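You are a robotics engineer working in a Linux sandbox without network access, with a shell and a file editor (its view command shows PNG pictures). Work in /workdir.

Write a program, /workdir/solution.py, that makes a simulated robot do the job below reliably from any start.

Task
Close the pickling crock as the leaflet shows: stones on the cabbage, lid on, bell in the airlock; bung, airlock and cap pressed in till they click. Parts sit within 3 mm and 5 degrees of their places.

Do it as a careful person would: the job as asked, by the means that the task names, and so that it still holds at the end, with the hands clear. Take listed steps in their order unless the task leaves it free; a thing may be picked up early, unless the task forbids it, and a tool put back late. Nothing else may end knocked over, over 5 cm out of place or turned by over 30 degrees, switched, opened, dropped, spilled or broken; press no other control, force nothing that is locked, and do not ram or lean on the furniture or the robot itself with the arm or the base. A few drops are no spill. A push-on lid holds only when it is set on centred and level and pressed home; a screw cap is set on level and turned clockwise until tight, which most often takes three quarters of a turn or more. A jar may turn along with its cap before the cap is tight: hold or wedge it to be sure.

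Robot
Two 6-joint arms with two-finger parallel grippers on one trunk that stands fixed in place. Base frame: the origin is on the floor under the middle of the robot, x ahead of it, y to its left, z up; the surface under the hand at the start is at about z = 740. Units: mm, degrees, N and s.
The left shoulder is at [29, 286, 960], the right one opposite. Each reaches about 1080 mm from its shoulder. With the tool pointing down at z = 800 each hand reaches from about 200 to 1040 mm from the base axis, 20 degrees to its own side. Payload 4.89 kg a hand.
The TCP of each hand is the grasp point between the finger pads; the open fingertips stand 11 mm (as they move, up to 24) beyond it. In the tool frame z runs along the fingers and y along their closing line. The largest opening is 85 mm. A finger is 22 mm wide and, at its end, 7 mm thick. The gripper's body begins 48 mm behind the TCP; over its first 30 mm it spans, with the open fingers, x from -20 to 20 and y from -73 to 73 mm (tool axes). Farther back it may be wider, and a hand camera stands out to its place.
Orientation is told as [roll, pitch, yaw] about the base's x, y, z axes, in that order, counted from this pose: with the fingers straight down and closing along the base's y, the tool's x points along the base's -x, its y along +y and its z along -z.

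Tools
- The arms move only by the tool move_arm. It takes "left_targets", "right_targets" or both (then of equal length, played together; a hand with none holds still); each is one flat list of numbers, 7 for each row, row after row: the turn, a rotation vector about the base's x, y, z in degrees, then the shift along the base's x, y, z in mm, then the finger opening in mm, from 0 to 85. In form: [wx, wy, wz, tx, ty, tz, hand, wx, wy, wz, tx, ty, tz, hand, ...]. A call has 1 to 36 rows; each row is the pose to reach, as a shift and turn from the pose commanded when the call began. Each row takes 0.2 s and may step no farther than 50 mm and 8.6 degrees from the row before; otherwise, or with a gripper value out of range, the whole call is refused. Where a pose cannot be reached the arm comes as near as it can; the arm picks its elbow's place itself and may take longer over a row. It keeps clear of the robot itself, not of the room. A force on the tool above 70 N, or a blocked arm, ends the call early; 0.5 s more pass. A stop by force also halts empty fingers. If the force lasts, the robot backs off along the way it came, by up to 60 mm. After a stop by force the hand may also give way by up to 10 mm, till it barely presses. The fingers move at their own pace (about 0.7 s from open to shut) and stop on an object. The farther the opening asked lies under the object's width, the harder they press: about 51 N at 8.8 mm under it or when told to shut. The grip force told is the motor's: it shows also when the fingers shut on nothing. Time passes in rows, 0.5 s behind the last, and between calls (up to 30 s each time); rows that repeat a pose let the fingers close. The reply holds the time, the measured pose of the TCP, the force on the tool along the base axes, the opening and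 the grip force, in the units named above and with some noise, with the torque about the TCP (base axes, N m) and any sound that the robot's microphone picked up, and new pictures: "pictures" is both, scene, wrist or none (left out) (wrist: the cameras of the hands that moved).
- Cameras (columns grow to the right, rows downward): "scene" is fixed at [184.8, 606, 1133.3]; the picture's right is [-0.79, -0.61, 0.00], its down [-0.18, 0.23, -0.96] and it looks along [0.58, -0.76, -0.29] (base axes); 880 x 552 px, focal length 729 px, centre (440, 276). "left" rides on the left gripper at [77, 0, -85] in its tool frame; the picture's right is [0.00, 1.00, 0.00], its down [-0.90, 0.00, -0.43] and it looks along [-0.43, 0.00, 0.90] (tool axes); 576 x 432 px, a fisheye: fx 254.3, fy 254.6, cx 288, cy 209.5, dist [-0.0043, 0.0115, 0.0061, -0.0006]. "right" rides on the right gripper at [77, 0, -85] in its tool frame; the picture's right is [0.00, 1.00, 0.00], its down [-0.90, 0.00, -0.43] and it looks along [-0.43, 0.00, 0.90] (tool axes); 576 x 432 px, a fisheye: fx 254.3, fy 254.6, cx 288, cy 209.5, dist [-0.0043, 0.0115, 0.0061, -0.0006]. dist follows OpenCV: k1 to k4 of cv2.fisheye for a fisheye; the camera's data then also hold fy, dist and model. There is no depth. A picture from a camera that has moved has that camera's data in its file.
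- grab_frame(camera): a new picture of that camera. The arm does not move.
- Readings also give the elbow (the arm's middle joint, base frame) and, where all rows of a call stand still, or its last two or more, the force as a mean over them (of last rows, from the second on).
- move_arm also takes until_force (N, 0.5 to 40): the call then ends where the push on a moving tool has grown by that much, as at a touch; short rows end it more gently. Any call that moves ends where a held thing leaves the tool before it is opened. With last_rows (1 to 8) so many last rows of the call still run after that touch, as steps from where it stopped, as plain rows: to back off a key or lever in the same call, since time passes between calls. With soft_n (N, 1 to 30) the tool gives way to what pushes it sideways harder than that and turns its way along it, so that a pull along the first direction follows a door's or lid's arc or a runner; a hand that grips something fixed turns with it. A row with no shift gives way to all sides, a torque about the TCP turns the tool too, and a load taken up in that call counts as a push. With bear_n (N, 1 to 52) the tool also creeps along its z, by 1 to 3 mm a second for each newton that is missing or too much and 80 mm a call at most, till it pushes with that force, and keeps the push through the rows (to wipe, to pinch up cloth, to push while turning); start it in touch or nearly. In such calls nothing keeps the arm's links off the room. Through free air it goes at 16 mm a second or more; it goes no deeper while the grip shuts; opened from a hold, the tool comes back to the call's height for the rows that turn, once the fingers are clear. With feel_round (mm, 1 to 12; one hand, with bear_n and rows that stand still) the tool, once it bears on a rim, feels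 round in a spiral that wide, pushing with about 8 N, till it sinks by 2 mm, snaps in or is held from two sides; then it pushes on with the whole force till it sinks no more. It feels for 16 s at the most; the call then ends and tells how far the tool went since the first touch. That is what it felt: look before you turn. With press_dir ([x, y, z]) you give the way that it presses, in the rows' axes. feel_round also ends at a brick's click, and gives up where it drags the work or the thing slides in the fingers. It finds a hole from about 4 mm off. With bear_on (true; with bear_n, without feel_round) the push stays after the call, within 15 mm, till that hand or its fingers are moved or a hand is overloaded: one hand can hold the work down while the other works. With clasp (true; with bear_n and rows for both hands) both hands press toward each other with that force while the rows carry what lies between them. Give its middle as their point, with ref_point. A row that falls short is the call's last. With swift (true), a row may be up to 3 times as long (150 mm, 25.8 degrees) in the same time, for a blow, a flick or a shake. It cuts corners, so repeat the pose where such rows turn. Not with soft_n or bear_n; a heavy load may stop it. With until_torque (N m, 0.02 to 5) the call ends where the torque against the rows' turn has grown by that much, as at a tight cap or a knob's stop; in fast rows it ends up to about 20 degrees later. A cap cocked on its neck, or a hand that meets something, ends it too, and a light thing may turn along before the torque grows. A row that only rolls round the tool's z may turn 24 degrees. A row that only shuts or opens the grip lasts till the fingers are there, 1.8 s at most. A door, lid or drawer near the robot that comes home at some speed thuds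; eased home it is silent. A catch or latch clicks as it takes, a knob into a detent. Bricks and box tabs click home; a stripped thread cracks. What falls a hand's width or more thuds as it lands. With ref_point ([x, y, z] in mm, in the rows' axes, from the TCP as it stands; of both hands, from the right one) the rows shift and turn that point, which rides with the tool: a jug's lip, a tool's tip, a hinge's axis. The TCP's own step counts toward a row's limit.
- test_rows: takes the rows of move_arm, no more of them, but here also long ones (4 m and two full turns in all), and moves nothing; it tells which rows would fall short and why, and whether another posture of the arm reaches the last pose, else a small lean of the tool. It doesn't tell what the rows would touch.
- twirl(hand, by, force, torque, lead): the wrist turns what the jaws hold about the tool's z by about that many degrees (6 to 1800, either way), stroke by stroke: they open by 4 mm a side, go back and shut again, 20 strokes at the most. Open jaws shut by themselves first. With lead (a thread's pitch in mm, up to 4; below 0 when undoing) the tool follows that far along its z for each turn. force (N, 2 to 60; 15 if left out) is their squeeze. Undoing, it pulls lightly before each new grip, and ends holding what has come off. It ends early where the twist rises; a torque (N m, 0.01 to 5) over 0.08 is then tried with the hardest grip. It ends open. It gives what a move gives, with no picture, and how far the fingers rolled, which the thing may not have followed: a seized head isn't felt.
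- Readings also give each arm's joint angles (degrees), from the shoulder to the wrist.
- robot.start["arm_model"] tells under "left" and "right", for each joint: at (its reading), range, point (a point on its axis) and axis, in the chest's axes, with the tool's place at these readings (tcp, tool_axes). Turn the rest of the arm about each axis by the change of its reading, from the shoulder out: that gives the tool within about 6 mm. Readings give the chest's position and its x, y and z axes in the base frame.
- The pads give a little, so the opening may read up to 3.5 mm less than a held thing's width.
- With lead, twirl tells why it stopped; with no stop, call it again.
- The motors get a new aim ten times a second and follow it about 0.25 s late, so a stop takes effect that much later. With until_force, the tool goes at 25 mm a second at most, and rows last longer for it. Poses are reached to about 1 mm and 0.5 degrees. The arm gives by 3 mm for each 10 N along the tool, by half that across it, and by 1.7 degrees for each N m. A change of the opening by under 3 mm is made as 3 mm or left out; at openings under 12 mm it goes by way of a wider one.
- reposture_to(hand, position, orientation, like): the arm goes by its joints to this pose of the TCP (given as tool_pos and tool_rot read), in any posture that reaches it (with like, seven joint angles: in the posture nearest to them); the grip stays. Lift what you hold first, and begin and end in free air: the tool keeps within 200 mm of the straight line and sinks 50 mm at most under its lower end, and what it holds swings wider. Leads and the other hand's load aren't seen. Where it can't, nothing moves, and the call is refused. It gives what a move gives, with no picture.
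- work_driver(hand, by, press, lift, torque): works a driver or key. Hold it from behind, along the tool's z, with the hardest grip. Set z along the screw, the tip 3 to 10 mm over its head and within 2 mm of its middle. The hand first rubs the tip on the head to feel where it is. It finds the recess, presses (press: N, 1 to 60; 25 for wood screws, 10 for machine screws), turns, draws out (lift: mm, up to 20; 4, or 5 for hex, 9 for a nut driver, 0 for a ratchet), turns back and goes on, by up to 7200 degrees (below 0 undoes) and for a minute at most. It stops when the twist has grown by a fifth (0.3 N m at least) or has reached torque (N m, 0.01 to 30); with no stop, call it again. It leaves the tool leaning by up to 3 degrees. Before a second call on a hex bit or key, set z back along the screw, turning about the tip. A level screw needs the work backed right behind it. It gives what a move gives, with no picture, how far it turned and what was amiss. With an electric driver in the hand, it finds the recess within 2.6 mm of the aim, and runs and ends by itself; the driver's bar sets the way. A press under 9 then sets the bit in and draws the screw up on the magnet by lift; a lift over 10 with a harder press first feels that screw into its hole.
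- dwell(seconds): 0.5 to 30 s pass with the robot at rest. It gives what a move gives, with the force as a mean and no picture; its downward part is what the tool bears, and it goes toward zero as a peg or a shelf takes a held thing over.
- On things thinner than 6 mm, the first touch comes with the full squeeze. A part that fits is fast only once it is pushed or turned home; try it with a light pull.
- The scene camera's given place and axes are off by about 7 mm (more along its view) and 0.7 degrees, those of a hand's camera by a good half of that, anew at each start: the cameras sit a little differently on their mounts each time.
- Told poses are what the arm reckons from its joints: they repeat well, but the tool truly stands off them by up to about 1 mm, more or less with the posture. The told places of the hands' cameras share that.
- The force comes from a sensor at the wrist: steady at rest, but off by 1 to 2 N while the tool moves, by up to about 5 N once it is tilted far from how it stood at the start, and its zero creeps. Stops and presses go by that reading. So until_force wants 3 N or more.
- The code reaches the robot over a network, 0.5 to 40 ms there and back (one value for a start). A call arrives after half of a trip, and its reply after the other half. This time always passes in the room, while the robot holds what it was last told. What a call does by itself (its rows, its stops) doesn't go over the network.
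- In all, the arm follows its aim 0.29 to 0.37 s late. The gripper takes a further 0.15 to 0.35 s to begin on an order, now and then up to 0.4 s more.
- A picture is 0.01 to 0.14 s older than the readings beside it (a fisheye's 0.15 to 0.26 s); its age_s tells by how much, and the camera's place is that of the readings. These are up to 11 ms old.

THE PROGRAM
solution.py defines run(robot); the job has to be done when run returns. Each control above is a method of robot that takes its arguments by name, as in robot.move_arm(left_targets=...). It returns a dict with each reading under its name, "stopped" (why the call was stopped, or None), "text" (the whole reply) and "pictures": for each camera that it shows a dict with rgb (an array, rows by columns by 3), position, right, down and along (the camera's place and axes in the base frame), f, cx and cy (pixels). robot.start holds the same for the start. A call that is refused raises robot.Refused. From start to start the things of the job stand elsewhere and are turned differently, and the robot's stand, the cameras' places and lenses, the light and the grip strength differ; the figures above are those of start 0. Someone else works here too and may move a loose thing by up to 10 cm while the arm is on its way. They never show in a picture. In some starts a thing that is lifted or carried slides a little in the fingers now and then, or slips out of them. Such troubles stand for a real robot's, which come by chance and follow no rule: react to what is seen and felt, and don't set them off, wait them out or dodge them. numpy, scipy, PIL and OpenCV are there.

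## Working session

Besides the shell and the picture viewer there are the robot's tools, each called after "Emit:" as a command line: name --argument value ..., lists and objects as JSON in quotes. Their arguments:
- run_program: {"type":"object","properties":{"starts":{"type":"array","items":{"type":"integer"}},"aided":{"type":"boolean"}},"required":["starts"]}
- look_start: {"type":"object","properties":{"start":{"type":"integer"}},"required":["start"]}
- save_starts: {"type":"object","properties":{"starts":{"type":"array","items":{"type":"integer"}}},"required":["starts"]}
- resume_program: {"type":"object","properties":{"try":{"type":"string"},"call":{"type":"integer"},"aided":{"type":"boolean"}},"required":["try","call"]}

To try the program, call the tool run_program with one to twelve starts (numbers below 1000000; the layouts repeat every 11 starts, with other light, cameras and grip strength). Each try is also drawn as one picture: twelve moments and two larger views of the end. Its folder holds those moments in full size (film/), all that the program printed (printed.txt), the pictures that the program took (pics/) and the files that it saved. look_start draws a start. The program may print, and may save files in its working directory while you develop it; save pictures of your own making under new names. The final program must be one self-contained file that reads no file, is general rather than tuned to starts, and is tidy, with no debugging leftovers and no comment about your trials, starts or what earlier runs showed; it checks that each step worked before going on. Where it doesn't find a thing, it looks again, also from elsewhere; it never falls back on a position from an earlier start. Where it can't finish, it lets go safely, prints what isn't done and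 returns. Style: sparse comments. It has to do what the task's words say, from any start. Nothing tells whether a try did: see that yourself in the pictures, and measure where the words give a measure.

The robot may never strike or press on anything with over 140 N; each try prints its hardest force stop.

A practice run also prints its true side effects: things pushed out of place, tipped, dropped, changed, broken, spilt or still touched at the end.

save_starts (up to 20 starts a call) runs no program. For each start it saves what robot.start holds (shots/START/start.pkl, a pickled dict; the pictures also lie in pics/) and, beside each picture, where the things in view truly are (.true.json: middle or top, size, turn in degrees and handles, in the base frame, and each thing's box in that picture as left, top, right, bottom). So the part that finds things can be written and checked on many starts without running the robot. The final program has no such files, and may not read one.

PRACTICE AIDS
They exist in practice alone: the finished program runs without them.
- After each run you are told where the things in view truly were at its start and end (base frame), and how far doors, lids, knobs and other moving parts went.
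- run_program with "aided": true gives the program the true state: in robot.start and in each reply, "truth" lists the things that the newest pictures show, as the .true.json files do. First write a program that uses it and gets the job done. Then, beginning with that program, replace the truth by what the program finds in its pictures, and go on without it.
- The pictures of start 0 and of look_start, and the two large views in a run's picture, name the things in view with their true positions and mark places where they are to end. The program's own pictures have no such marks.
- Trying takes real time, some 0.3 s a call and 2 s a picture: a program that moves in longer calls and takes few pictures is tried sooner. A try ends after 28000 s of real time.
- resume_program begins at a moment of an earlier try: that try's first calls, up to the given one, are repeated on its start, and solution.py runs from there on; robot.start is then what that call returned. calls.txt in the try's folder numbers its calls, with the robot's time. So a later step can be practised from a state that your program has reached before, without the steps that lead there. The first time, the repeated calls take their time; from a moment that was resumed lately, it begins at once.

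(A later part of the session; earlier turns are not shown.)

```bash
            raise Retry(f'the fingers missed the {kind.name}')
        hold = inv(arm.tool) @ thing.pose
        hold[1, 3] = move.hold[1, 3]
        hold[:3, :3] = (turn(turn_between(move.hold, hold) * [0, 1, 0]) @ move.hold)[:3, :3]
        arm.load, arm.hold = thing, hold

    def check_hold(self, arm, view):
        """Measures how the load sits in the fingers."""
        thing, axes = arm.load, arm.tool[:3, :3]
        centre = apply(arm.tool, [0, 0, fingertip(arm.opening) - 6])
        steady, agree = fit(thing, [view], [1.5, 0.3, 0.25, 0.15, 0.25, 0.15], 6, axes, centre)
        slid, slid_agree = fit(thing, [view], [8, 0.5, 8, 0.5, 6, 0.5], 16, axes, centre)
        if arm.opening < 6 or max(agree, slid_agree) < 0.4:
            raise Retry(f'the {thing.kind.name} is not in the fingers')
        moved = norm(slid.middle - steady.middle) > 2.5 or norm(turn_between(slid.pose, steady.pose)) > 3
        thing.pose = slid.pose if moved and slid_agree > agree + 0.03 else steady.pose
        arm.hold = inv(arm.tool) @ thing.pose

    def let_go(self, arm, play=14):
        arm.set_grip((arm.load.kind.width if arm.opening < 6 else arm.opening) + play)
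        arm.load = None

    def set_down(self, thing, move):
        arm = move.arm
        self.go(arm, raised(move.goal, 25) @ inv(arm.hold))
        self.check_hold(arm, arm.look())
        arm.straight(raised(move.goal, 9) @ inv(arm.hold), 8)
        arm.lower(16, 3.5, slow=11)
        self.let_go(arm)
        arm.straight(raised(arm.tool, hover_rise(thing, arm.tool, arm.opening)))
        thing.pose = raised(thing.pose, TABLE - thing.foot)
        if not self.refresh(thing, arm.look(), 14):
            raise Retry(f'the {thing.kind.name} did not stay where it was put')

    def seat_near(self, thing, pose):
        """The seat that is turned most like a pose."""
        seats = self.seats(thing)
        if len(seats) == 1:
            return seats[0]
        return frame((turn(swing(pose[:3, 2], UP)) @ pose)[:3, :3], seats[0][:3, 3])

    def fit_in(self, thing, move):
        """Brings the load over its seat, lowers it in and lets go."""
        arm, kind = move.arm, thing.kind
        hover = kind.entry - kind.seat + 7

        def above(height):
            return raised(self.seat_near(thing, move.goal), height) @ inv(arm.hold)
        if kind is LID:
            self.look_past_lid(arm, above(hover + 15))
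        self.go(arm, above(hover))
        for aside in ((0, 0), (1.3, 0), (-1.3, 0), (0, 1.3), (0, -1.3), (2.6, 0), (-2.6, 0)):
            for _ in range(3):
                view = arm.look()
                self.check_hold(arm, view)
                if kind is not LID and not self.refresh_base(view):
                    raise Retry('the crock is not where it was')
                goal = shift((spin(tool_angles(arm.tool)[2]) @ [*aside, 0, 0])[:3]) @ above(hover)
                error = (goal @ arm.hold - thing.pose)[:2, 3]
                if norm(error) < 1.5 and norm(turn_between(arm.tool, goal)) < 1:
                    break
                arm.straight(goal, 8)
                error = (goal @ arm.hold - thing.pose)[:2, 3]
            if self.lower_in(arm, thing, error):
                return
            arm.straight(above(hover), 8)
        raise Retry(f'the {kind.name} does not go in')

    def look_past_lid(self, arm, over):
        """The lid hides what is under it, so the crock is measured from its side."""
        sides = [over @ shift([0, side, 0]) for side in (-190, 190)]
        sides.sort(key=lambda pose: norm((pose - arm.tool)[:3, 3]) + 500 * (arm.posture(pose) is None))
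        for pose in sides:
            self.go(arm, arm.in_reach(pose))
            view = arm.look()
            self.check_hold(arm, view)
            if self.refresh_base(view):
                return
        raise Retry('the crock is not where it was')

    def lower_in(self, arm, thing, aside):
        """Lowers the load onto its seat; False where it stands on the rim."""
        kind = thing.kind
        depth = thing.pose[2, 3] - TABLE - kind.seat
        if kind is BELL:
            depth = apply(arm.tool, hand_points(arm.opening))[:, 2].min() - TABLE - kind.entry - 2
            if arm.lower(depth, 3, aside, slow=3) and thing.pose[2, 3] > TABLE + kind.seat + 26:
                return False
            self.let_go(arm, 6)
            return True
        arm.lower(depth + 4, 4, aside, slow=min(depth + 4, 10))
        if arm.opening < 6:
            raise Retry(f'the {kind.name} slipped out')
        if thing.pose[2, 3] - TABLE - kind.seat > 4.5:
            return False
        if kind.clicks:
            thing.done = self.press(arm, 32)
        self.let_go(arm)
        return True

    @staticmethod
    def press(arm, most):
        """Pushes down in steps, giving way sideways, till a click or a force; then eases off."""
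        arm.heard = ''
        arm.nudge([0, 0, 0])
        rest, start = arm.force, arm.tool[2, 3]
        clicked, pushed = False, np.zeros(3)
        while not clicked and (arm.force - rest)[2] < most and start - arm.tool[2, 3] < 6 and pushed[2] > -45:
            step = np.r_[np.clip(0.15 * (arm.force - rest)[:2], -0.6, 0.6), -3.0]
            pushed += step
            stopped = arm.nudge(step)
            clicked = 'snap' in arm.heard or 'click' in arm.heard
            if stopped:
                break
        for _ in range(4):
            if (arm.force - rest)[2] < 3:
                break
            arm.nudge([0, 0, 0.5 * (arm.force - rest)[2]])
        return clicked

    def push_home(self, thing):
        """Presses a part in from above with the fingertips."""
        opening = {BUNG: 13, AIRLOCK: 27, CAP: 24}[thing.kind]
        top = np.r_[self.base().pose[:2, 3], TABLE + thing.kind.seat + thing.kind.height + 12]
        options = []
        for arm in self.arms:
            for lean in (0, 12, 24, 36):
                tool = aimed(top, [PAD_HALF * (lean > 0), 0, fingertip(opening)], arm.bearing(top), lean)
                if arm.posture(raised(tool, 20)):
                    options.append((arm.posture(tool)[0] + lean / 12, arm, tool))
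        _, arm, tool = min(options, key=lambda option: option[0])
        arm.grip = opening
        self.go(arm, tool)
        if not arm.lower(17, 4, slow=12):
            raise Retry(f'the {thing.kind.name} is not on its seat')
        clicked = self.press(arm, 52)
        arm.straight(raised(arm.tool, 25))
        return clicked

    def inspect(self, thing, arm):
        """Looks whether a thing sits in its place; it keeps the pose in which it was seen."""
        kind = thing.kind
        seat = self.seat_near(thing, thing.pose)
        top = apply(seat, [0, 0, max(kind.height, kind.entry - kind.seat)])
        arm.grip = 85.0 if kind not in (STONE, AIRLOCK) else arm.grip
        arm.straight(raised(arm.tool, max(top[2] + 14 - apply(arm.tool, hand_points(arm.opening))[:, 2].min(), 0)))
        arm.grip = 85.0
        lean = -tool_angles(arm.tool)[1]
        arm.straight(arm.in_reach(aimed(top, [35 * (kind is BELL), 0, 75], tool_angles(arm.tool)[2], lean)), 35)
        view = arm.look()
        if kind is not LID:
            self.refresh_base(view)
        seat = self.seat_near(thing, thing.pose)
        seen, agree = fit(Thing(kind, seat), [view], [10, 10, 0.5, 0.5, 0.5, 10 * (not kind.round)], 8)
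        thing.pose = seen.pose
        off, askew = norm((seen.pose - seat)[:2, 3]), norm(turn_between(seat, seen.pose))
        return agree > 0.45 and off < 2.2 and askew < 3

    def recover(self, thing):
        """Frees the hands after a step went wrong and finds the thing again."""
        for arm in self.arms:
            if arm.load and arm.opening > 6:
                self.put_back(arm)
            if arm.load or arm.grip == 0:
                arm.load = None
                arm.set_grip(thing.kind.width + 22)
        self.relocate(thing)

    def put_back(self, arm):
        """Sets the load down on a bare part of the table."""
        thing = arm.load
        heights = Heights(self.others(thing))
        tilt = 90 if thing.kind is AIRLOCK else 0
        stops = [(resting(thing.kind, tilt, spot, yaw), 1) for spot in self.spots(thing, heights) for yaw in range(0, 360, 30)]
        move = cheapest([Move(0, arm, arm.hold, arm.opening + 14)], stops, heights, 50)
        try:
            if move:
                self.set_down(thing, move)
        except Retry:
            pass

    def install(self, thing):
        for _ in range(8):
            try:
                move = self.plan(thing)
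                self.pick(thing, move)
                if not move.final:
                    self.set_down(thing, move)
                    continue
                self.fit_in(thing, move)
                clicked, thing.done = thing.done, False
                if not self.inspect(thing, move.arm) and not clicked:
                    raise Retry(f'the {thing.kind.name} is not in its place')
                if thing.kind.clicks and not clicked and not self.push_home(thing):
                    raise Retry(f'the {thing.kind.name} did not click')
                thing.done = True
                return
            except Retry as trouble:
                print(f'Trying again: {trouble}.')
                self.recover(thing)
        raise GiveUp(f'the {thing.kind.name} could not be fitted')

    def work(self):
        self.survey()
        for thing in self.steps:
            self.install(thing)

    def withdraw(self):
        for arm in self.arms:
            if arm.load:
                self.put_back(arm)
            arm.load = None
            arm.travel(arm.home, Heights(self.others()))


def run(robot):
    job = Job(robot)
    try:
        job.work()
    except (GiveUp, Retry, robot.Refused) as reason:
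        print(f'Stopped: {reason}.')
    job.withdraw()
    left = [thing.kind.name for thing in job.steps if not thing.done]
    print('Not done: ' + ', '.join(left) + '.' if left else 'The crock is closed.')
EOF
sed -i 's/^from dataclasses import dataclass, field/from dataclasses import dataclass, field\nfrom functools import lru_cache/; s/^def hand_points(opening):/@lru_cache(maxsize=64)\ndef hand_points(opening):/' a_shapes.py
cat > z_dev.py <<'EOF'


# ---- development shim
import pickle as _pk, time as _time, traceback as _tb, sys as _sys
_NAMES = {'crock': 'pickling crock', 'stone': 'pickling stone', 'lid': 'oak lid', 'bung': 'bored bung', 'airlock': 'airlock', 'bell': 'float bell', 'cap': 'airlock cap', 'holder': 'airlock holder'}
_S = {'truth': [], 'clock': 0, 'n': 0, 'tr': {}}
def _say(*a): print('%3d %5.1f' % (_S['n'], _S['clock']), *a)
class _Rec:
    def __init__(s, robot):
        s.r = robot; s.start = robot.start; s.Refused = robot.Refused; s.log = []
    def __getattr__(s, name):
        def call(**kw):
            r = getattr(s.r, name)(**kw); _S['n'] += 1
            s.log.append((name, kw, {k: ({c: dict(p, rgb=cv2.imencode('.png', np.asarray(p['rgb']))[1]) for c, p in v.items()} if k == 'pictures' else v) for k, v in r.items()}))
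            _S['clock'] = r.get('clock', _S['clock'])
            if name == 'grab_frame': _S['truth'] = r.get('truth') or []
            if name == 'move_arm':
                odd = [l for l in r['text'].split('\n') if not l.startswith(('clock', 'left_', 'right_', 'chest', 'left j', 'right j', 'stopped'))]
                st = r['stopped']
                if odd or (st and 'as was asked' not in st): _say('   !!', (st or '')[:200], [o[:160] for o in odd])
            return r
        return call
def _err(thing):
    if thing.pose is None: return 'none'
    T = [t for t in _S['truth'] if t['name'] == _NAMES[thing.kind.name]]
    s = '%s %s t%.1f' % (thing.kind.name, thing.middle.round(1).tolist(), thing.tilt)
    if T:
        t = min(T, key=lambda t: norm(thing.middle - t['centre']))
        s += ' err %s T%s' % ((thing.middle - t['centre']).round(1).tolist(), t['tilt'])
        if thing.kind is STONE: s += ' dyaw %.1f' % wrap(heading(thing.pose[:3, 0]) - t['yaw'])
    return s
def _trace(owner, name, fmt):
    f = getattr(owner, name)
    def g(*a, **k):
        t = _time.process_time(); r = f(*a, **k)
        m = fmt(r, *a, **k)
        if m: _say(name, m, '(%.1fs)' % (_time.process_time() - t) if _time.process_time() - t > 1.5 else '')
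        return r
    setattr(owner, name, staticmethod(g) if isinstance(vars(owner).get(name), staticmethod) else g)
_me = _sys.modules.get(__name__)
_fit = fit
def fit(*a, **k):
    r = _fit(*a, **k); _S.setdefault('q', []).append(round(float(r[1]), 2)); return r
def _q(n=1): return 'q%s' % _S.get('q', [])[-n:]
def _mv(m): return '%s %s cost %.1f open %.0f place %s %s' % (m.arm.name, 'final' if m.final else 'RELAY', m.cost, m.opening, (m.goal @ inv(m.hold))[:3, 3].round().tolist(), tool_angles(m.goal @ inv(m.hold)).round().tolist())
_trace(Job, 'plan', lambda r, s, t: '%s pick %s %s' % (t.kind.name, tool_angles(t.pose @ inv(r.hold)).round().tolist(), _mv(r)))
_trace(Job, 'identify', lambda r, s, t, v, fallen=False: '%s %s' % (r, _err(t)))
_trace(Job, 'refresh', lambda r, s, t, *a, **k: '%s %s %s' % (r, _err(t), _q()))
_trace(Job, 'calibrate', lambda r, s, arm, v: '%s %s %s' % (arm.name, (arm.mount - CAMERA_MOUNT)[:3, 3].round(1), turn_between(CAMERA_MOUNT, arm.mount).round(2)))
_trace(Job, 'check_hold', lambda r, s, arm, v: '%s %s w%.1f' % (_err(arm.load), _q(2), arm.opening))
_trace(Job, 'pick', lambda r, s, t, m: 'w%.1f f%.0f F%s' % (m.arm.opening, m.arm.read('finger_force'), m.arm.force))
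_trace(Job, 'inspect', lambda r, s, t, arm: '%s %s %s' % (r, _err(t), _q()))
_trace(Job, 'press', lambda r, arm, most: '%s F%s z%.1f' % (r, arm.force, arm.tool[2, 3]))
_trace(Arm, 'lower', lambda r, arm, *a, **k: '%s F%s foot-seat %s' % (bool(r), arm.force, '%.1f' % (arm.load.pose[2, 3] - TABLE - arm.load.kind.seat) if arm.load else ''))
_run = run
def run(robot):
    rec = _Rec(robot)
    try: _run(rec)
    except Exception: _tb.print_exc(file=_sys.stdout)
    finally:
        if not getattr(robot, 'replay', False): _pk.dump((robot.start, rec.log), open('rec.pkl', 'wb'))
EOF
cat > ../build.sh <<'EOF'
#!/bin/bash
cd /workdir/src; cat a_shapes.py b_vision.py c_arm.py d_job.py > ../core.py
if [ "$1" = final ]; then cp ../core.py ../solution.py; else cat ../core.py z_dev.py > ../solution.py; fi
python3 -m py_compile ../solution.py
EOF
chmod +x ../build.sh; ../build.sh; cd ..; cat > t_plan.py <<'EOF'
from solution import *
import solution as S, pickle, json, time, sys
N={v:k for k,v in S._NAMES.items()}
def truth(s):
    out={}
    for k in range(s%11,80,11):
        for c in ['scene','left','right']:
            for t in json.load(open(f'shots/{k}/pics/000_{c}.true.json'))['things']: 
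                if not any(u['name']==t['name'] and norm(np.array(u['centre'])-t['centre'])<10 for u in out.values()): out[len(out)]=t
    return list(out.values())
def setup(s):
    class R: start=pickle.load(open(f'shots/{s}/start.pkl','rb'))
    job=Job(R); T=truth(s)
    for th in job.things:
        t=[t for t in T if N[t['name']]==th.kind.name][0]; T.remove(t)
        th.pose=resting(th.kind,t['tilt'],t['centre'][:2]+[740],t['yaw'])
    P=Plan.points(0); job.bare=((P[...,0]>430)&(P[...,0]<1000)&(P[...,1]<400)&(P[...,1]>-750)).astype(np.float32)
    return job
if __name__=='__main__':
  for s in range(11):
    job=setup(s); print('start',s)
    for th in job.steps:
        for k in range(3):
            m=job.plan(th); th.pose=m.goal
            if m.final: th.pose=job.seat_near(th,m.goal); th.done=True; break
EOF
python3 t_plan.py 2>&1 | cut -c11-
```

```text
plan stone pick [0.0, 0.0, 52.0] right final cost 0.2 open 36 place [815.0, -141.0, 851.0] [0.0, 0.0, 15.0] 
plan stone pick [0.0, 0.0, -64.0] right final cost 2.7 open 36 place [831.0, -203.0, 851.0] [0.0, 0.0, 15.0] 
plan lid pick [0.0, 0.0, -14.0] right final cost 0.0 open 68 place [823.0, -172.0, 890.0] [0.0, 0.0, 14.0] 
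plan bung pick [0.0, 0.0, -31.0] right final cost 0.0 open 56 place [823.0, -172.0, 910.0] [0.0, 0.0, 8.0] 
plan airlock pick [0.0, 55.0, 84.0] left final cost 1.8 open 58 place [816.0, -168.0, 931.0] [-0.0, -35.0, -30.0] 
plan bell pick [0.0, 0.0, -25.0] right final cost 0.0 open 46 place [823.0, -172.0, 982.0] [0.0, 0.0, 15.0] 
plan cap pick [0.0, 0.0, -16.0] right final cost 0.0 open 65 place [823.0, -172.0, 974.0] [0.0, 0.0, 3.0] 

plan stone pick [0.0, 0.0, 100.0] right final cost 0.5 open 36 place [529.0, -55.0, 851.0] [0.0, 0.0, 30.0] 
plan stone pick [0.0, -8.0, -13.0] right final cost 0.3 open 36 place [560.0, -111.0, 853.0] [-0.0, -8.0, 30.0] 
plan lid pick [0.0, 0.0, -5.0] right final cost 0.0 open 68 place [545.0, -83.0, 890.0] [0.0, 0.0, 15.0] 
plan bung pick [0.0, 0.0, -6.0] right final cost 0.0 open 56 place [545.0, -83.0, 910.0] [0.0, 0.0, 27.0] 
plan airlock pick [0.0, 55.0, 97.0] left final cost 9.3 open 47 place [538.0, -79.0, 931.0] [-0.0, -35.0, -30.0] (1.6s)
plan bell pick [-0.0, -8.0, 5.0] right final cost 0.2 open 46 place [544.0, -84.0, 984.0] [-0.0, -8.0, 29.0] 
plan cap pick [0.0, -8.0, -17.0] right final cost 0.2 open 65 place [544.0, -83.0, 975.0] [-0.0, -8.0, 24.0] 

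plan stone pick [-0.0, -16.0, -0.0] left final cost 0.8 open 36 place [789.0, -145.0, 853.0] [0.0, -16.0, -60.0] 
plan stone pick [-0.0, -24.0, -86.0] left final cost 3.0 open 36 place [844.0, -111.0, 854.0] [0.0, -24.0, -60.0] 
plan lid pick [0.0, 0.0, -14.0] right final cost 0.0 open 68 place [818.0, -131.0, 890.0] [0.0, 0.0, 16.0] 
plan bung pick [0.0, 0.0, -5.0] right final cost 0.0 open 56 place [818.0, -131.0, 910.0] [0.0, 0.0, 16.0] 
plan airlock pick [0.0, 0.0, -90.0] left RELAY cost 4.2 open 58 place [574.0, 84.0, 767.0] [0.0, 0.0, 0.0] (1.7s)
plan airlock pick [0.0, 55.0, 0.0] left final cost 0.5 open 58 place [811.0, -127.0, 931.0] [-0.0, -35.0, -30.0] 
plan bell pick [0.0, 0.0, 3.0] right final cost 0.0 open 46 place [818.0, -131.0, 982.0] [0.0, 0.0, 5.0] 
plan cap pick [0.0, 0.0, 16.0] right final cost 0.0 open 65 place [818.0, -131.0, 974.0] [0.0, 0.0, 5.0] 

plan stone pick [0.0, 0.0, -58.0] right final cost 0.9 open 36 place [878.0, -172.0, 851.0] [0.0, 0.0, -0.0] 
plan stone pick [0.0, -8.0, 16.0] right final cost 0.2 open 36 place [877.0, -108.0, 853.0] [-0.0, -8.0, -0.0] 
plan lid pick [0.0, -8.0, -12.0] right final cost 0.2 open 68 place [878.0, -140.0, 891.0] [-0.0, -8.0, 11.0] 
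plan bung pick [0.0, -8.0, -7.0] right final cost 0.2 open 56 place [877.0, -140.0, 911.0] [0.0, -8.0, 10.0] 
(most recent call last):
orkdir/t_plan.py", line 24, in <module>
plan(th); th.pose=m.goal
orkdir/solution.py", line 1318, in g
ime.process_time(); r = f(*a, **k)
                        ~^^^^^^^^^
orkdir/solution.py", line 1035, in plan
GiveUp(f'no way to take the {kind.name} as it lies')
iveUp: no way to take the airlock as it lies
```

```bash
cd /workdir && ls && wc -l src/*.py solution.py && cat build.sh && cat src/a_shapes.py
```

```text
__pycache__
build.sh
core.py
cs.py
fit0.py
geo.py
m1.py
pics
runs
shots
solution.py
src
start0
t_plan.py
v
vis0.py
   251 src/a_shapes.py
   307 src/b_vision.py
   168 src/c_arm.py
   557 src/d_job.py
    61 src/z_dev.py
  1344 solution.py
  2688 total
#!/bin/bash
cd /workdir/src; cat a_shapes.py b_vision.py c_arm.py d_job.py > ../core.py
if [ "$1" = final ]; then cp ../core.py ../solution.py; else cat ../core.py z_dev.py > ../solution.py; fi
python3 -m py_compile ../solution.py
"""Closes the pickling crock: stones, lid, bung, airlock, bell and cap, in the leaflet's order.

Things are found by colour in the hand cameras and measured by fitting their outlines to the
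pictures' edges. Poses are 4x4 matrices in the base frame; units are mm, degrees and N.
"""
from dataclasses import dataclass, field
from functools import lru_cache

import cv2
import numpy as np
from numpy.linalg import inv, norm
from scipy.spatial.transform import Rotation

TABLE = 740.0
UP = np.array([0.0, 0.0, 1.0])
FINGERS_DOWN = np.diag([-1.0, 1.0, -1.0])


class Retry(Exception):
    """A step went wrong in a way that a new look and a new try can mend."""


class GiveUp(Exception):
    """The job can't be finished."""


# ---------------------------------------------------------------- geometry

def unit(v):
    return v / (norm(v, axis=-1, keepdims=True) + 1e-12)


def wrap(angle):
    return (angle + 180.0) % 360.0 - 180.0


def heading(v):
    return np.degrees(np.arctan2(v[1], v[0]))


def frame(axes=np.eye(3), origin=(0, 0, 0)):
    pose = np.eye(4)
    pose[:3, :3], pose[:3, 3] = axes, origin
    return pose


def shift(v):
    return frame(origin=v)


def raised(pose, dz):
    return shift(dz * UP) @ pose


def turn(rotvec, about=(0, 0, 0)):
    axes = Rotation.from_rotvec(np.array(rotvec, float), degrees=True).as_matrix()
    return frame(axes, about - axes @ np.array(about, float))


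def spin(angle):
    return turn([0, 0, angle])


def apply(pose, points):
    return np.asarray(points, float) @ pose[:3, :3].T + pose[:3, 3]


def turn_between(a, b):
    return Rotation.from_matrix(b[:3, :3] @ a[:3, :3].T).as_rotvec(degrees=True)


def swing(a, b):
    """The least turn, as a rotation vector, that takes direction a to direction b."""
    axis = np.cross(a, b)
    return unit(axis) * np.degrees(np.arctan2(norm(axis), a @ b))


def tool_pose(position, angles):
    return frame(Rotation.from_euler('xyz', angles, degrees=True).as_matrix() @ FINGERS_DOWN, position)


def tool_angles(pose):
    return Rotation.from_matrix(pose[:3, :3] @ FINGERS_DOWN).as_euler('xyz', degrees=True)


def aimed(point, in_tool, yaw, lean):
    """The tool pose that has a point at given tool coordinates; lean > 0 tips the fingers ahead."""
    return tool_pose(point, [0, -lean, yaw]) @ shift(-np.array(in_tool, float))


def ring(radius, z, count=48):
    a = np.arange(count) * 2 * np.pi / count
    return np.c_[radius * np.cos(a), radius * np.sin(a), np.full(count, float(z))]


def lathe(*profile):
    return np.vstack([ring(radius, z) for radius, z in profile])


def box(xs, ys, zs):
    return np.array([[x, y, z] for x in xs for y in ys for z in zs], float)


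def half_disc(radius, cut, height):
    a = np.linspace(np.arcsin(cut / radius), np.pi - np.arcsin(cut / radius), 25)
    return np.vstack([np.c_[radius * np.cos(a), radius * np.sin(a), np.full(25, z)] for z in (0.0, height)])


# ---------------------------------------------------------------- colours

def redness(c):
    return 6 * (c[..., 0] - c[..., 1]) / (c.sum(-1) + 30)


def warmth(c):
    return 4 * (c[..., 0] - c[..., 2]) / (c.sum(-1) + 30)


def whiteness(c):
    return 2.5 * np.log(c.min(-1).clip(0) + 15)


def darkness(c):
    return -2.5 * np.log(c.mean(-1).clip(0) + 15)


def hue_chroma(c):
    total = c.sum(-1) + 30
    red, yellow = (c[..., 0] - c[..., 1]) / total, (c[..., 1] - c[..., 2]) / total
    return np.degrees(np.arctan2(yellow, red)), np.hypot(red, yellow)


def within(x, low, high, soft):
    return np.clip(np.minimum(x - low, high - x) / soft + 1, 0, 1)


# ---------------------------------------------------------------- the things

@dataclass(eq=False)
class Kind:
    """A shape of convex parts; its origin is in the middle of its foot and z is its axis."""
    name: str
    parts: list
    tint: object                # grows across the outline, from outside in
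    colours: list               # ranges of hue and chroma; none for a white thing
    face: float                 # height of the face that shows most from above
    holes: list = field(default_factory=list)
    round: bool = True
    lying: float = 0            # height of the axis when it lies on its side, if it can
    pinch: tuple = (0, 0, 0)    # where the pads hold it upright
    floor: float = 0            # the height on it that the fingertips stay above
    width: float = 0
    seat: float = 0             # height of its foot over the table in the closed crock
    entry: float = 0            # height of the mouth that it goes into
    clicks: bool = False

    def __post_init__(self):
        self.points = np.vstack(self.parts)
        self.middle = (self.points.min(0) + self.points.max(0)) / 2
        self.height = self.points[:, 2].max()
        self.radius = norm((self.points - self.middle)[:, :2], axis=1).max()


CROCK = Kind('crock', [lathe((84, 2), (88, 104), (88, 113.5))], whiteness,
             [(72, 110, 0.05, 0.3), (8, 28, 0.11, 0.26)], 114,
             holes=[[(76.5, 113), (78.3, 115)]])
HOLDER = Kind('holder', [box((-35, 35), (-35, 35), (0, 28))], redness, [(22, 40, 0.1, 0.24)], 26,
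              holes=[[(6, 28)]], round=False)
STONE = Kind('stone', [half_disc(72.4, 2.8, 16), box((-18, 18), (26, 38.5), (16, 33.5))], redness,
             [(6, 29, 0.09, 0.26)], 15, round=False,
             pinch=(0, 32.3, 27), floor=17, width=14, seat=68, entry=115)
LID = Kind('lid', [lathe((88.3, 8.3), (88.3, 18.3)), lathe((23, 18), (23, 38)), lathe((72, 0), (74, 8))],
           warmth, [(42, 66, 0.09, 0.24)], 18, holes=[[(12.4, 36.5), (14, 38)]],
           pinch=(0, 0, 30), floor=19, width=46, seat=107, entry=115)
BUNG = Kind('bung', [lathe((17, 14.5), (17, 25)), lathe((9.8, 0), (12, 14))], redness,
            [(16, 42, 0.19, 0.5)], 23, holes=[[(4.9, 23.3), (6.7, 25)]],
            pinch=(0, 0, 21), floor=14, width=34, seat=131, entry=145, clicks=True)
AIRLOCK = Kind('airlock', [lathe((17.9, 22), (17.9, 84)), lathe((3, 0), (4.5, 4), (4.5, 22))], whiteness,
               [], 70, lying=18, pinch=(0, 0, 66), floor=55, width=36, seat=134, entry=156, clicks=True)
BELL = Kind('bell', [lathe((12.2, 0), (12.2, 49), (9.7, 52))], whiteness, [], 46, lying=12,
            pinch=(0, 0, 46), floor=38.5, width=24, seat=160, entry=218)
CAP = Kind('cap', [lathe((20.7, 0), (21.6, 9), (21.6, 12))], redness, [(-10, 10, 0.24, 0.8)], 10,
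           pinch=(0, 0, 8), floor=0, width=43, seat=210, entry=218, clicks=True)
LID_TOP = LID.seat + LID.face


@dataclass(eq=False)
class Thing:
    kind: Kind
    pose: np.ndarray = None
    done: bool = False

    @property
    def middle(self):
        return apply(self.pose, self.kind.middle)

    @property
    def parts(self):
        return [apply(self.pose, part) for part in self.kind.parts]

    @property
    def foot(self):
        return apply(self.pose, self.kind.points)[:, 2].min()

    @property
    def top(self):
        return apply(self.pose, self.kind.points)[:, 2].max()

    @property
    def tilt(self):
        return np.degrees(np.arccos(np.clip(self.pose[2, 2], -1, 1)))


def resting(kind, tilt, place, yaw=0):
    """The pose, upright (tilt 0), lying (90) or upside down (180), with its middle over a place."""
    pose = spin(yaw) @ turn([0, tilt, 0]) @ shift(-kind.middle)
    return shift(place) @ raised(pose, -apply(pose, kind.points)[:, 2].min())


# ---------------------------------------------------------------- the hand

CAMERA_MOUNT = frame(np.array([[0, 1, 0], [-0.902, 0, -0.4317], [-0.4317, 0, 0.902]]).T, [77, 0, -85])
PAD_HALF = 11.0


def fingertip(opening):
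    """How far the fingertips stand beyond the TCP."""
    return np.sqrt(57.5 ** 2 - (opening / 2 - 5.7) ** 2) - 33


def hand_boxes(opening):
    """Fingers, links and body as the low and high corners of boxes in the tool frame."""
    tip, half = fingertip(opening), opening / 2
    finger = [(PAD_HALF, half, half + 8, tip - 38, tip), (PAD_HALF, half, half + 15, tip - 38, tip - 14),
              (14, half, half + 22, tip - 40, tip - 28), (18, half + 2, half + 33, tip - 58, tip - 38),
              (20, half / 2 + 5, max(half + 33, 66), -95, tip - 56)]
    boxes = [[[-x, min(s * a, s * b), back], [x, max(s * a, s * b), front]]
             for s in (1, -1) for x, a, b, back, front in finger]
    return np.array(boxes + [[[-30, -38, -140], [30, 38, -62]]])


@lru_cache(maxsize=64)
def hand_points(opening):
    """A cloud that fills the hand with its camera and its cable box."""
    extras = [[[40, -22, -125], [100, 22, -68]], [[-58, -40, -200], [45, 40, -85]]]
    clouds = []
    for low, high in list(hand_boxes(opening)) + extras:
        step = 8 if high[2] > -40 else 16
        clouds.append(box(*[np.linspace(a, b, int((b - a) / step) + 2) for a, b in zip(low, high)]))
    return np.vstack(clouds)
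```

```bash
cd /workdir && cat src/b_vision.py
```

```text
# ---------------------------------------------------------------- seeing

class View:
    """A picture of a hand's fisheye camera."""

    def __init__(self, arm, picture):
        self.arm, self.tool, self.opening = arm, arm.tool, arm.opening
        self.raw = cv2.GaussianBlur(np.asarray(picture['rgb'], np.float32), (0, 0), 0.7)
        self.focal = np.array([picture['f'], picture['fy']])
        self.centre = np.array([picture['cx'], picture['cy']])
        self.dist = picture['dist']

    @property
    def pose(self):
        return self.tool @ self.arm.mount

    @property
    def eye(self):
        return self.pose[:3, 3]

    def project(self, points):
        pose, k = self.pose, self.dist
        q = (points - pose[:3, 3]) @ pose[:3, :3]
        r = np.hypot(q[..., 0], q[..., 1]) + 1e-9
        angle = np.arctan2(r, q[..., 2])
        a2 = angle * angle
        scale = angle * (1 + a2 * (k[0] + a2 * (k[1] + a2 * (k[2] + a2 * k[3])))) / r
        return q[..., :2] * scale[..., None] * self.focal + self.centre

    def colours(self, pixels, how=cv2.INTER_LINEAR):
        pixels = pixels.astype(np.float32)
        return cv2.remap(self.raw, pixels[..., 0], pixels[..., 1], how) * self.arm.balance

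    def sees(self, points, margin=1.5):
        """Which points lie in the picture and aren't behind the hand."""
        pixels = self.project(points)
        inside = (norm(pixels - self.centre, axis=1) < 272) & (pixels[:, 1] > 4) & (pixels[:, 1] < len(self.raw) - 5)
        eye, boxes = self.arm.mount[:3, 3], hand_boxes(self.opening)
        ray = (apply(inv(self.tool), points) - eye)[:, None] + 1e-9
        a, b = (boxes[:, 0] - margin - eye) / ray, (boxes[:, 1] + margin - eye) / ray
        enter, leave = np.minimum(a, b).max(-1), np.maximum(a, b).min(-1)
        return inside & ~((enter < leave) & (enter < 1) & (leave > 0)).any(1)


def cone(vertices, eye):
    """The outline of a convex body as seen from the eye: its corners and its sides' outward normals."""
    rays = vertices - eye
    ahead = unit(unit(rays).mean(0))
    across = unit(np.cross(ahead, [0.31, 0.93, 0.17]))
    flat = rays @ np.c_[across, np.cross(ahead, across)] / np.maximum(rays @ ahead, 1)[:, None]
    corners = vertices[cv2.convexHull((100 * flat).astype(np.float32), returnPoints=False)[:, 0]]
    normals = unit(np.cross(np.roll(corners, -1, 0) - corners, corners - eye))
    return corners, normals * np.sign((normals * (corners - corners.mean(0))).sum())


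def beyond(points, eye, normals):
    """How far points lie outside a cone of sight."""
    return ((points - eye) @ normals.T).max(1)


def trace(bodies, eye, step, common=False):
    """Points and outward normals on the outline of the bodies' union, or of their common part."""
    cones = [cone(body, eye) for body in bodies]
    points, normals = [], []
    for i, (corners, sides) in enumerate(cones):
        edges = np.roll(corners, -1, 0) - corners
        run = np.r_[0, np.cumsum(norm(edges, axis=1))]
        at = np.arange(step / 2, run[-1], step)
        k = np.searchsorted(run, at) - 1
        spots = corners[k] + edges[k] * ((at - run[k]) / np.diff(run)[k])[:, None]
        keep = np.ones(len(spots), bool)
        for _, other in cones[:i] + cones[i + 1:]:
            keep &= beyond(spots, eye, other) < 0 if common else beyond(spots, eye, other) > 0.8
        points.append(spots[keep])
        normals.append(sides[k][keep])
    return np.vstack(points), np.vstack(normals)


def nearest_edges(view, points, normals, tint, reach):
    """For each outline point: the offset of the picture's edge (px), its strength, and px per mm."""
    pixels = view.project(points)
    slopes = np.stack([view.project(points + 0.1 * axis) - pixels for axis in np.eye(3)], -1) / 0.1
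    tangent = np.einsum('nij,nj->ni', slopes, np.cross(normals, unit(points - view.eye)))
    outward = unit(tangent[:, ::-1] * [1, -1])
    outward *= np.sign(np.einsum('ni,nij,nj->n', outward, slopes, normals))[:, None]
    steps = np.arange(-reach - 2, reach + 2.01, 0.5)
    profile = view.colours(pixels[:, None] + steps[:, None] * outward[:, None], cv2.INTER_CUBIC)
    change = norm(profile[:, 4:-2] - profile[:, 2:-4], axis=-1)
    level = tint(profile)
    strength = change * np.clip(level[:, :-6] - level[:, 6:], 0, 1)
    peak = (change[:, 1:-1] >= change[:, :-2]) & (change[:, 1:-1] >= change[:, 2:])
    strength, steps = strength[:, 1:-1] * peak, steps[4:-4]
    row, k = np.arange(len(points)), (np.sqrt(strength) * (1 - 0.6 * (steps / reach) ** 2)).argmax(1)
    a, b, c = change[row, k], change[row, k + 1], change[row, k + 2]
    offset = steps[k] + 0.25 * np.clip((a - c) / (a - 2 * b + c - 1e-6), -1, 1)
    return offset, strength[row, k], np.einsum('ni,nij->nj', outward, slopes)


def match(view, thing, reach, blockers=()):
    """Points on the thing's visible outlines, their offsets, weights and image gradients."""
    kind, eye = thing.kind, view.eye
    step = np.clip(kind.radius / 10, 1.8, 5)
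    outlines = [(*trace(thing.parts, eye, step), kind.tint)]
    for rings in kind.holes:
        if thing.pose[:3, 2] @ unit(eye - apply(thing.pose, [0, 0, rings[0][1]])) > 0.3:
            discs = [apply(thing.pose, ring(*each)) for each in rings]
            outlines.append((*trace(discs, eye, np.clip(rings[0][0] / 5, 1.8, 4), common=True), darkness))
    shades = [cone(part, eye)[1] for other in blockers for part in other.parts
              if norm(other.middle - eye) < norm(thing.middle - eye)]
    found = [(np.zeros((0, 3)), np.zeros(0), np.zeros(0), np.zeros((0, 3)))]
    for points, normals, tint in outlines:
        keep = view.sees(points)
        for shade in shades:
            keep &= beyond(points, eye, shade) > 4
        if keep.any():
            offset, strength, gradient = nearest_edges(view, points[keep], normals[keep], tint, reach)
            found.append((points[keep], offset, np.clip(strength / 2 - 0.2, 0, 1), gradient))
    return [np.concatenate(column) for column in zip(*found)]


def robust(offset, weight, reach):
    return weight / (1 + (offset / max(reach / 4, 0.6)) ** 2) ** 2


def motion_rows(points, gradient, centre, axes):
    """How the edges move with shifts along and turns (degrees) about the axes through a centre."""
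    return np.c_[gradient @ axes, np.radians(np.cross(points - centre, gradient) @ axes)]


def agreement(thing, views, blockers=()):
    """The share of the thing's visible outline that the pictures bear out."""
    found = [match(view, thing, 2.5, blockers) for view in views]
    good = sum((weight * (abs(offset) < 1.3)).sum() for _, offset, weight, _ in found)
    return good / max(sum(len(offset) for _, offset, _, _ in found), 30)


def fit(thing, views, spread, reach=8.0, axes=np.eye(3), centre=None, blockers=()):
    """The thing moved onto the pictures' edges, and their agreement.

    spread tells how far it may well be off: three shifts and three turns, along and about the axes.
    """
    fitted = Thing(thing.kind, thing.pose)
    centre = thing.middle if centre is None else centre
    stiffness = np.diag(1 / np.maximum(spread, 1e-3) ** 2)
    total = np.zeros(6)
    for span in np.geomspace(reach, 2.5, 6).tolist() + [2.5]:
        normal, right = stiffness.copy(), -stiffness @ total
        for view in views:
            points, offset, weight, gradient = match(view, fitted, span, blockers)
            rows = motion_rows(points, gradient, centre + axes @ total[:3], axes)
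            weighted = rows.T * robust(offset, weight, span) / max(span / 2.5, 1)
            normal += weighted @ rows
            right += weighted @ offset
        total += np.linalg.solve(normal, right)
        fitted.pose = shift(axes @ total[:3]) @ turn(axes @ total[3:], centre) @ thing.pose
    return fitted, agreement(fitted, views, blockers)


def sliding(thing):
    """The spread of a thing that rests on a level surface."""
    turns = not thing.kind.round or 45 < thing.tilt < 135
    return np.array([20, 20, 0, 0, 0, 20 * turns])


def calibrate(arm, views, things):
    """Refines where the camera sits on the hand, along with the places of the things it saw."""
    stiffness = 1 / np.r_[[5.0] * 3, [0.7] * 3, np.tile([30.0] * 3, len(things))] ** 2
    total = np.zeros(len(stiffness))
    for reach in (18, 14, 10, 7, 5, 4, 3, 2.5, 2.5, 2.5):
        normal, right = np.diag(stiffness), -stiffness * total
        for view in views:
            for i, thing in enumerate(things):
                points, offset, weight, gradient = match(view, thing, reach)
                if (weight * (abs(offset) < reach / 2)).sum() < 0.45 * len(offset) and reach < 8:
                    continue
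                rows = np.zeros((len(points), len(total)))
                rows[:, :6] = -motion_rows(points, gradient, view.eye, view.pose[:3, :3])
                rows[:, 6 + 3 * i:9 + 3 * i] = motion_rows(points, gradient, thing.middle, np.eye(3))[:, [0, 1, 5]]
                weighted = rows.T * robust(offset, weight, reach)
                normal += weighted @ rows
                right += weighted @ offset
        step = np.linalg.solve(normal, right)
        total += step
        arm.mount = arm.mount @ shift(step[:3]) @ turn(step[3:6])
        for thing, (x, y, yaw) in zip(things, step[6:].reshape(-1, 3)):
            thing.pose = shift([x, y, 0]) @ turn([0, 0, yaw], thing.middle) @ thing.pose


class Plan:
    """A grid over the work area, as seen from above."""
    CELL = 2.5
    CORNER = np.array([100.0, -1000.0])
    SHAPE = (480, 800)

    @classmethod
    def cells(cls, points):
        return np.clip(np.rint((points[..., :2] - cls.CORNER) / cls.CELL).astype(int), 0, np.array(cls.SHAPE) - 1)

    @classmethod
    def points(cls, z, stride=1):
        index = np.stack(np.meshgrid(*[np.arange(0, n, stride) for n in cls.SHAPE], indexing='ij'), -1)
        return np.dstack([cls.CORNER + (index + (stride - 1) / 2) * cls.CELL, np.full(index.shape[:2], z)])

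    @classmethod
    def enlarge(cls, coarse):
        return cv2.resize(coarse.astype(np.float32), cls.SHAPE[::-1], interpolation=cv2.INTER_LINEAR)

    @staticmethod
    def disc(radius):
        size = 2 * int(round(radius / Plan.CELL)) + 1
        return cv2.getStructuringElement(cv2.MORPH_ELLIPSE, (size, size))


def from_above(view, z):
    """The picture laid on a level plane, and how well it shows each cell."""
    coarse = Plan.points(z, 4)
    pixels = Plan.enlarge(view.project(coarse))
    seen = view.sees(coarse.reshape(-1, 3), 4).reshape(coarse.shape[:2])
    distance = norm(coarse - view.eye, axis=-1)
    weight = seen * (distance < 850) * (np.clip(view.eye[2] - z, 0, None) / distance) ** 3 * (400 / distance) ** 2
    return view.colours(pixels), Plan.enlarge(weight)


def table_colour(views):
    samples = []
    for view in views:
        picture, weight = from_above(view, TABLE)
        samples.append(picture[::4, ::4][weight[::4, ::4] > 0.4 * weight.max()])
    return np.median(np.vstack(samples), 0)


def likeness(kind, picture):
    """How much each cell has the kind's colour; with no kind, that of the bare table."""
    hue, chroma = hue_chroma(picture)
    if kind and kind.colours:
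        return np.max([within(hue, a, b, 7) * within(chroma, c, d, 0.04) for a, b, c, d in kind.colours], 0)
    if kind is None:
        return within(chroma, 0, 0.045, 0.03) * within(picture.mean(-1), 40, 225, 25)
    light = picture.min(-1).clip(0, 255)
    around = Plan.enlarge(cv2.medianBlur(light[2::4, 2::4].astype(np.uint8), 11))
    return np.clip(np.log((light + 15) / (around + 15)) / 0.2, 0, 1) * within(chroma, 0, 0.08, 0.04)


def evidence(kind, views, z):
    total, weights = np.zeros(Plan.SHAPE, np.float32), np.full(Plan.SHAPE, 0.003, np.float32)
    for view in views:
        picture, weight = from_above(view, z)
        total += weight * likeness(kind, picture)
        weights += weight
    return total / weights


def footprint(kind, pose):
    """Kernels that average over a thing's plan and over a band around it."""
    size = int(norm(kind.points - kind.middle, axis=1).max() / Plan.CELL) + 8
    mask = np.zeros((2 * size + 1, 2 * size + 1), np.uint8)
    for part in [ring(76, 0)] if kind is CROCK else kind.parts:
        cells = np.rint(apply(pose, part)[:, 1::-1] / Plan.CELL + size).astype(np.int32)
        cv2.fillConvexPoly(mask, cv2.convexHull(cells), 1)
    band = cv2.dilate(mask, Plan.disc(16)) - cv2.dilate(mask, Plan.disc(4))
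    return [(kernel / kernel.sum()).astype(np.float32) for kernel in (mask, band)]


def guesses(kind, views, tilt, level, allowed, count):
    """The resting poses whose plans best fit the colours, each with its score."""
    height = {0: kind.face, 90: kind.lying, 180: 0.7 * kind.height}[tilt]
    colour = evidence(kind, views, TABLE + level + height)
    yaws = [0] if kind.round and tilt != 90 else np.arange(0, 360, 15)
    best, best_yaw = np.full(Plan.SHAPE, -1, np.float32), np.zeros(Plan.SHAPE)
    for yaw in yaws:
        inside, band = footprint(kind, resting(kind, tilt, [0, 0, 0], yaw))
        score = cv2.filter2D(colour, -1, inside - 0.8 * band)
        best_yaw[score > best] = yaw
        best = np.maximum(best, score)
    best *= allowed
    found = []
    while len(found) < count and best.max() > 0.2:
        i, j = np.unravel_index(best.argmax(), Plan.SHAPE)
        place = np.r_[Plan.CORNER + Plan.CELL * np.array([i, j]), TABLE + level]
        found.append((Thing(kind, resting(kind, tilt, place, best_yaw[i, j])), best[i, j]))
        cv2.circle(best, (int(j), int(i)), int(max(kind.radius, 30) / Plan.CELL), 0, -1)
    return found


def best_views(thing, views, count):
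    def worth(view):
        return view.sees(apply(thing.pose, thing.kind.points)).mean() ** 3 / norm(thing.middle - view.eye)
    return sorted(views, key=worth, reverse=True)[:count]


def search(kind, views, rests, others):
    """The likeliest thing of a kind in the pictures, given its rests (tilt, level, allowed cells)."""
    best, best_score = None, 0.0
    tall = [other for other in others if other.kind is CROCK]
    for tilt, level, allowed in rests:
        for guess, colour in guesses(kind, views, tilt, level, allowed, 3):
            chosen = best_views(guess, views, 2)
            for yaw in (0, 180) if tilt == 90 else (0,):
                start = Thing(kind, turn([0, 0, yaw], guess.middle) @ guess.pose)
                reach = np.clip(2500 / norm(start.middle - chosen[0].eye), 6, 16)
                thing, agree = fit(start, chosen, sliding(start), reach, blockers=() if level else tall)
                score = agree + 0.3 * colour - 0.06 * (tilt == 180)
                if agree > 0.5 and score > best_score:
                    best, best_score = thing, score
    return best, best_score
```

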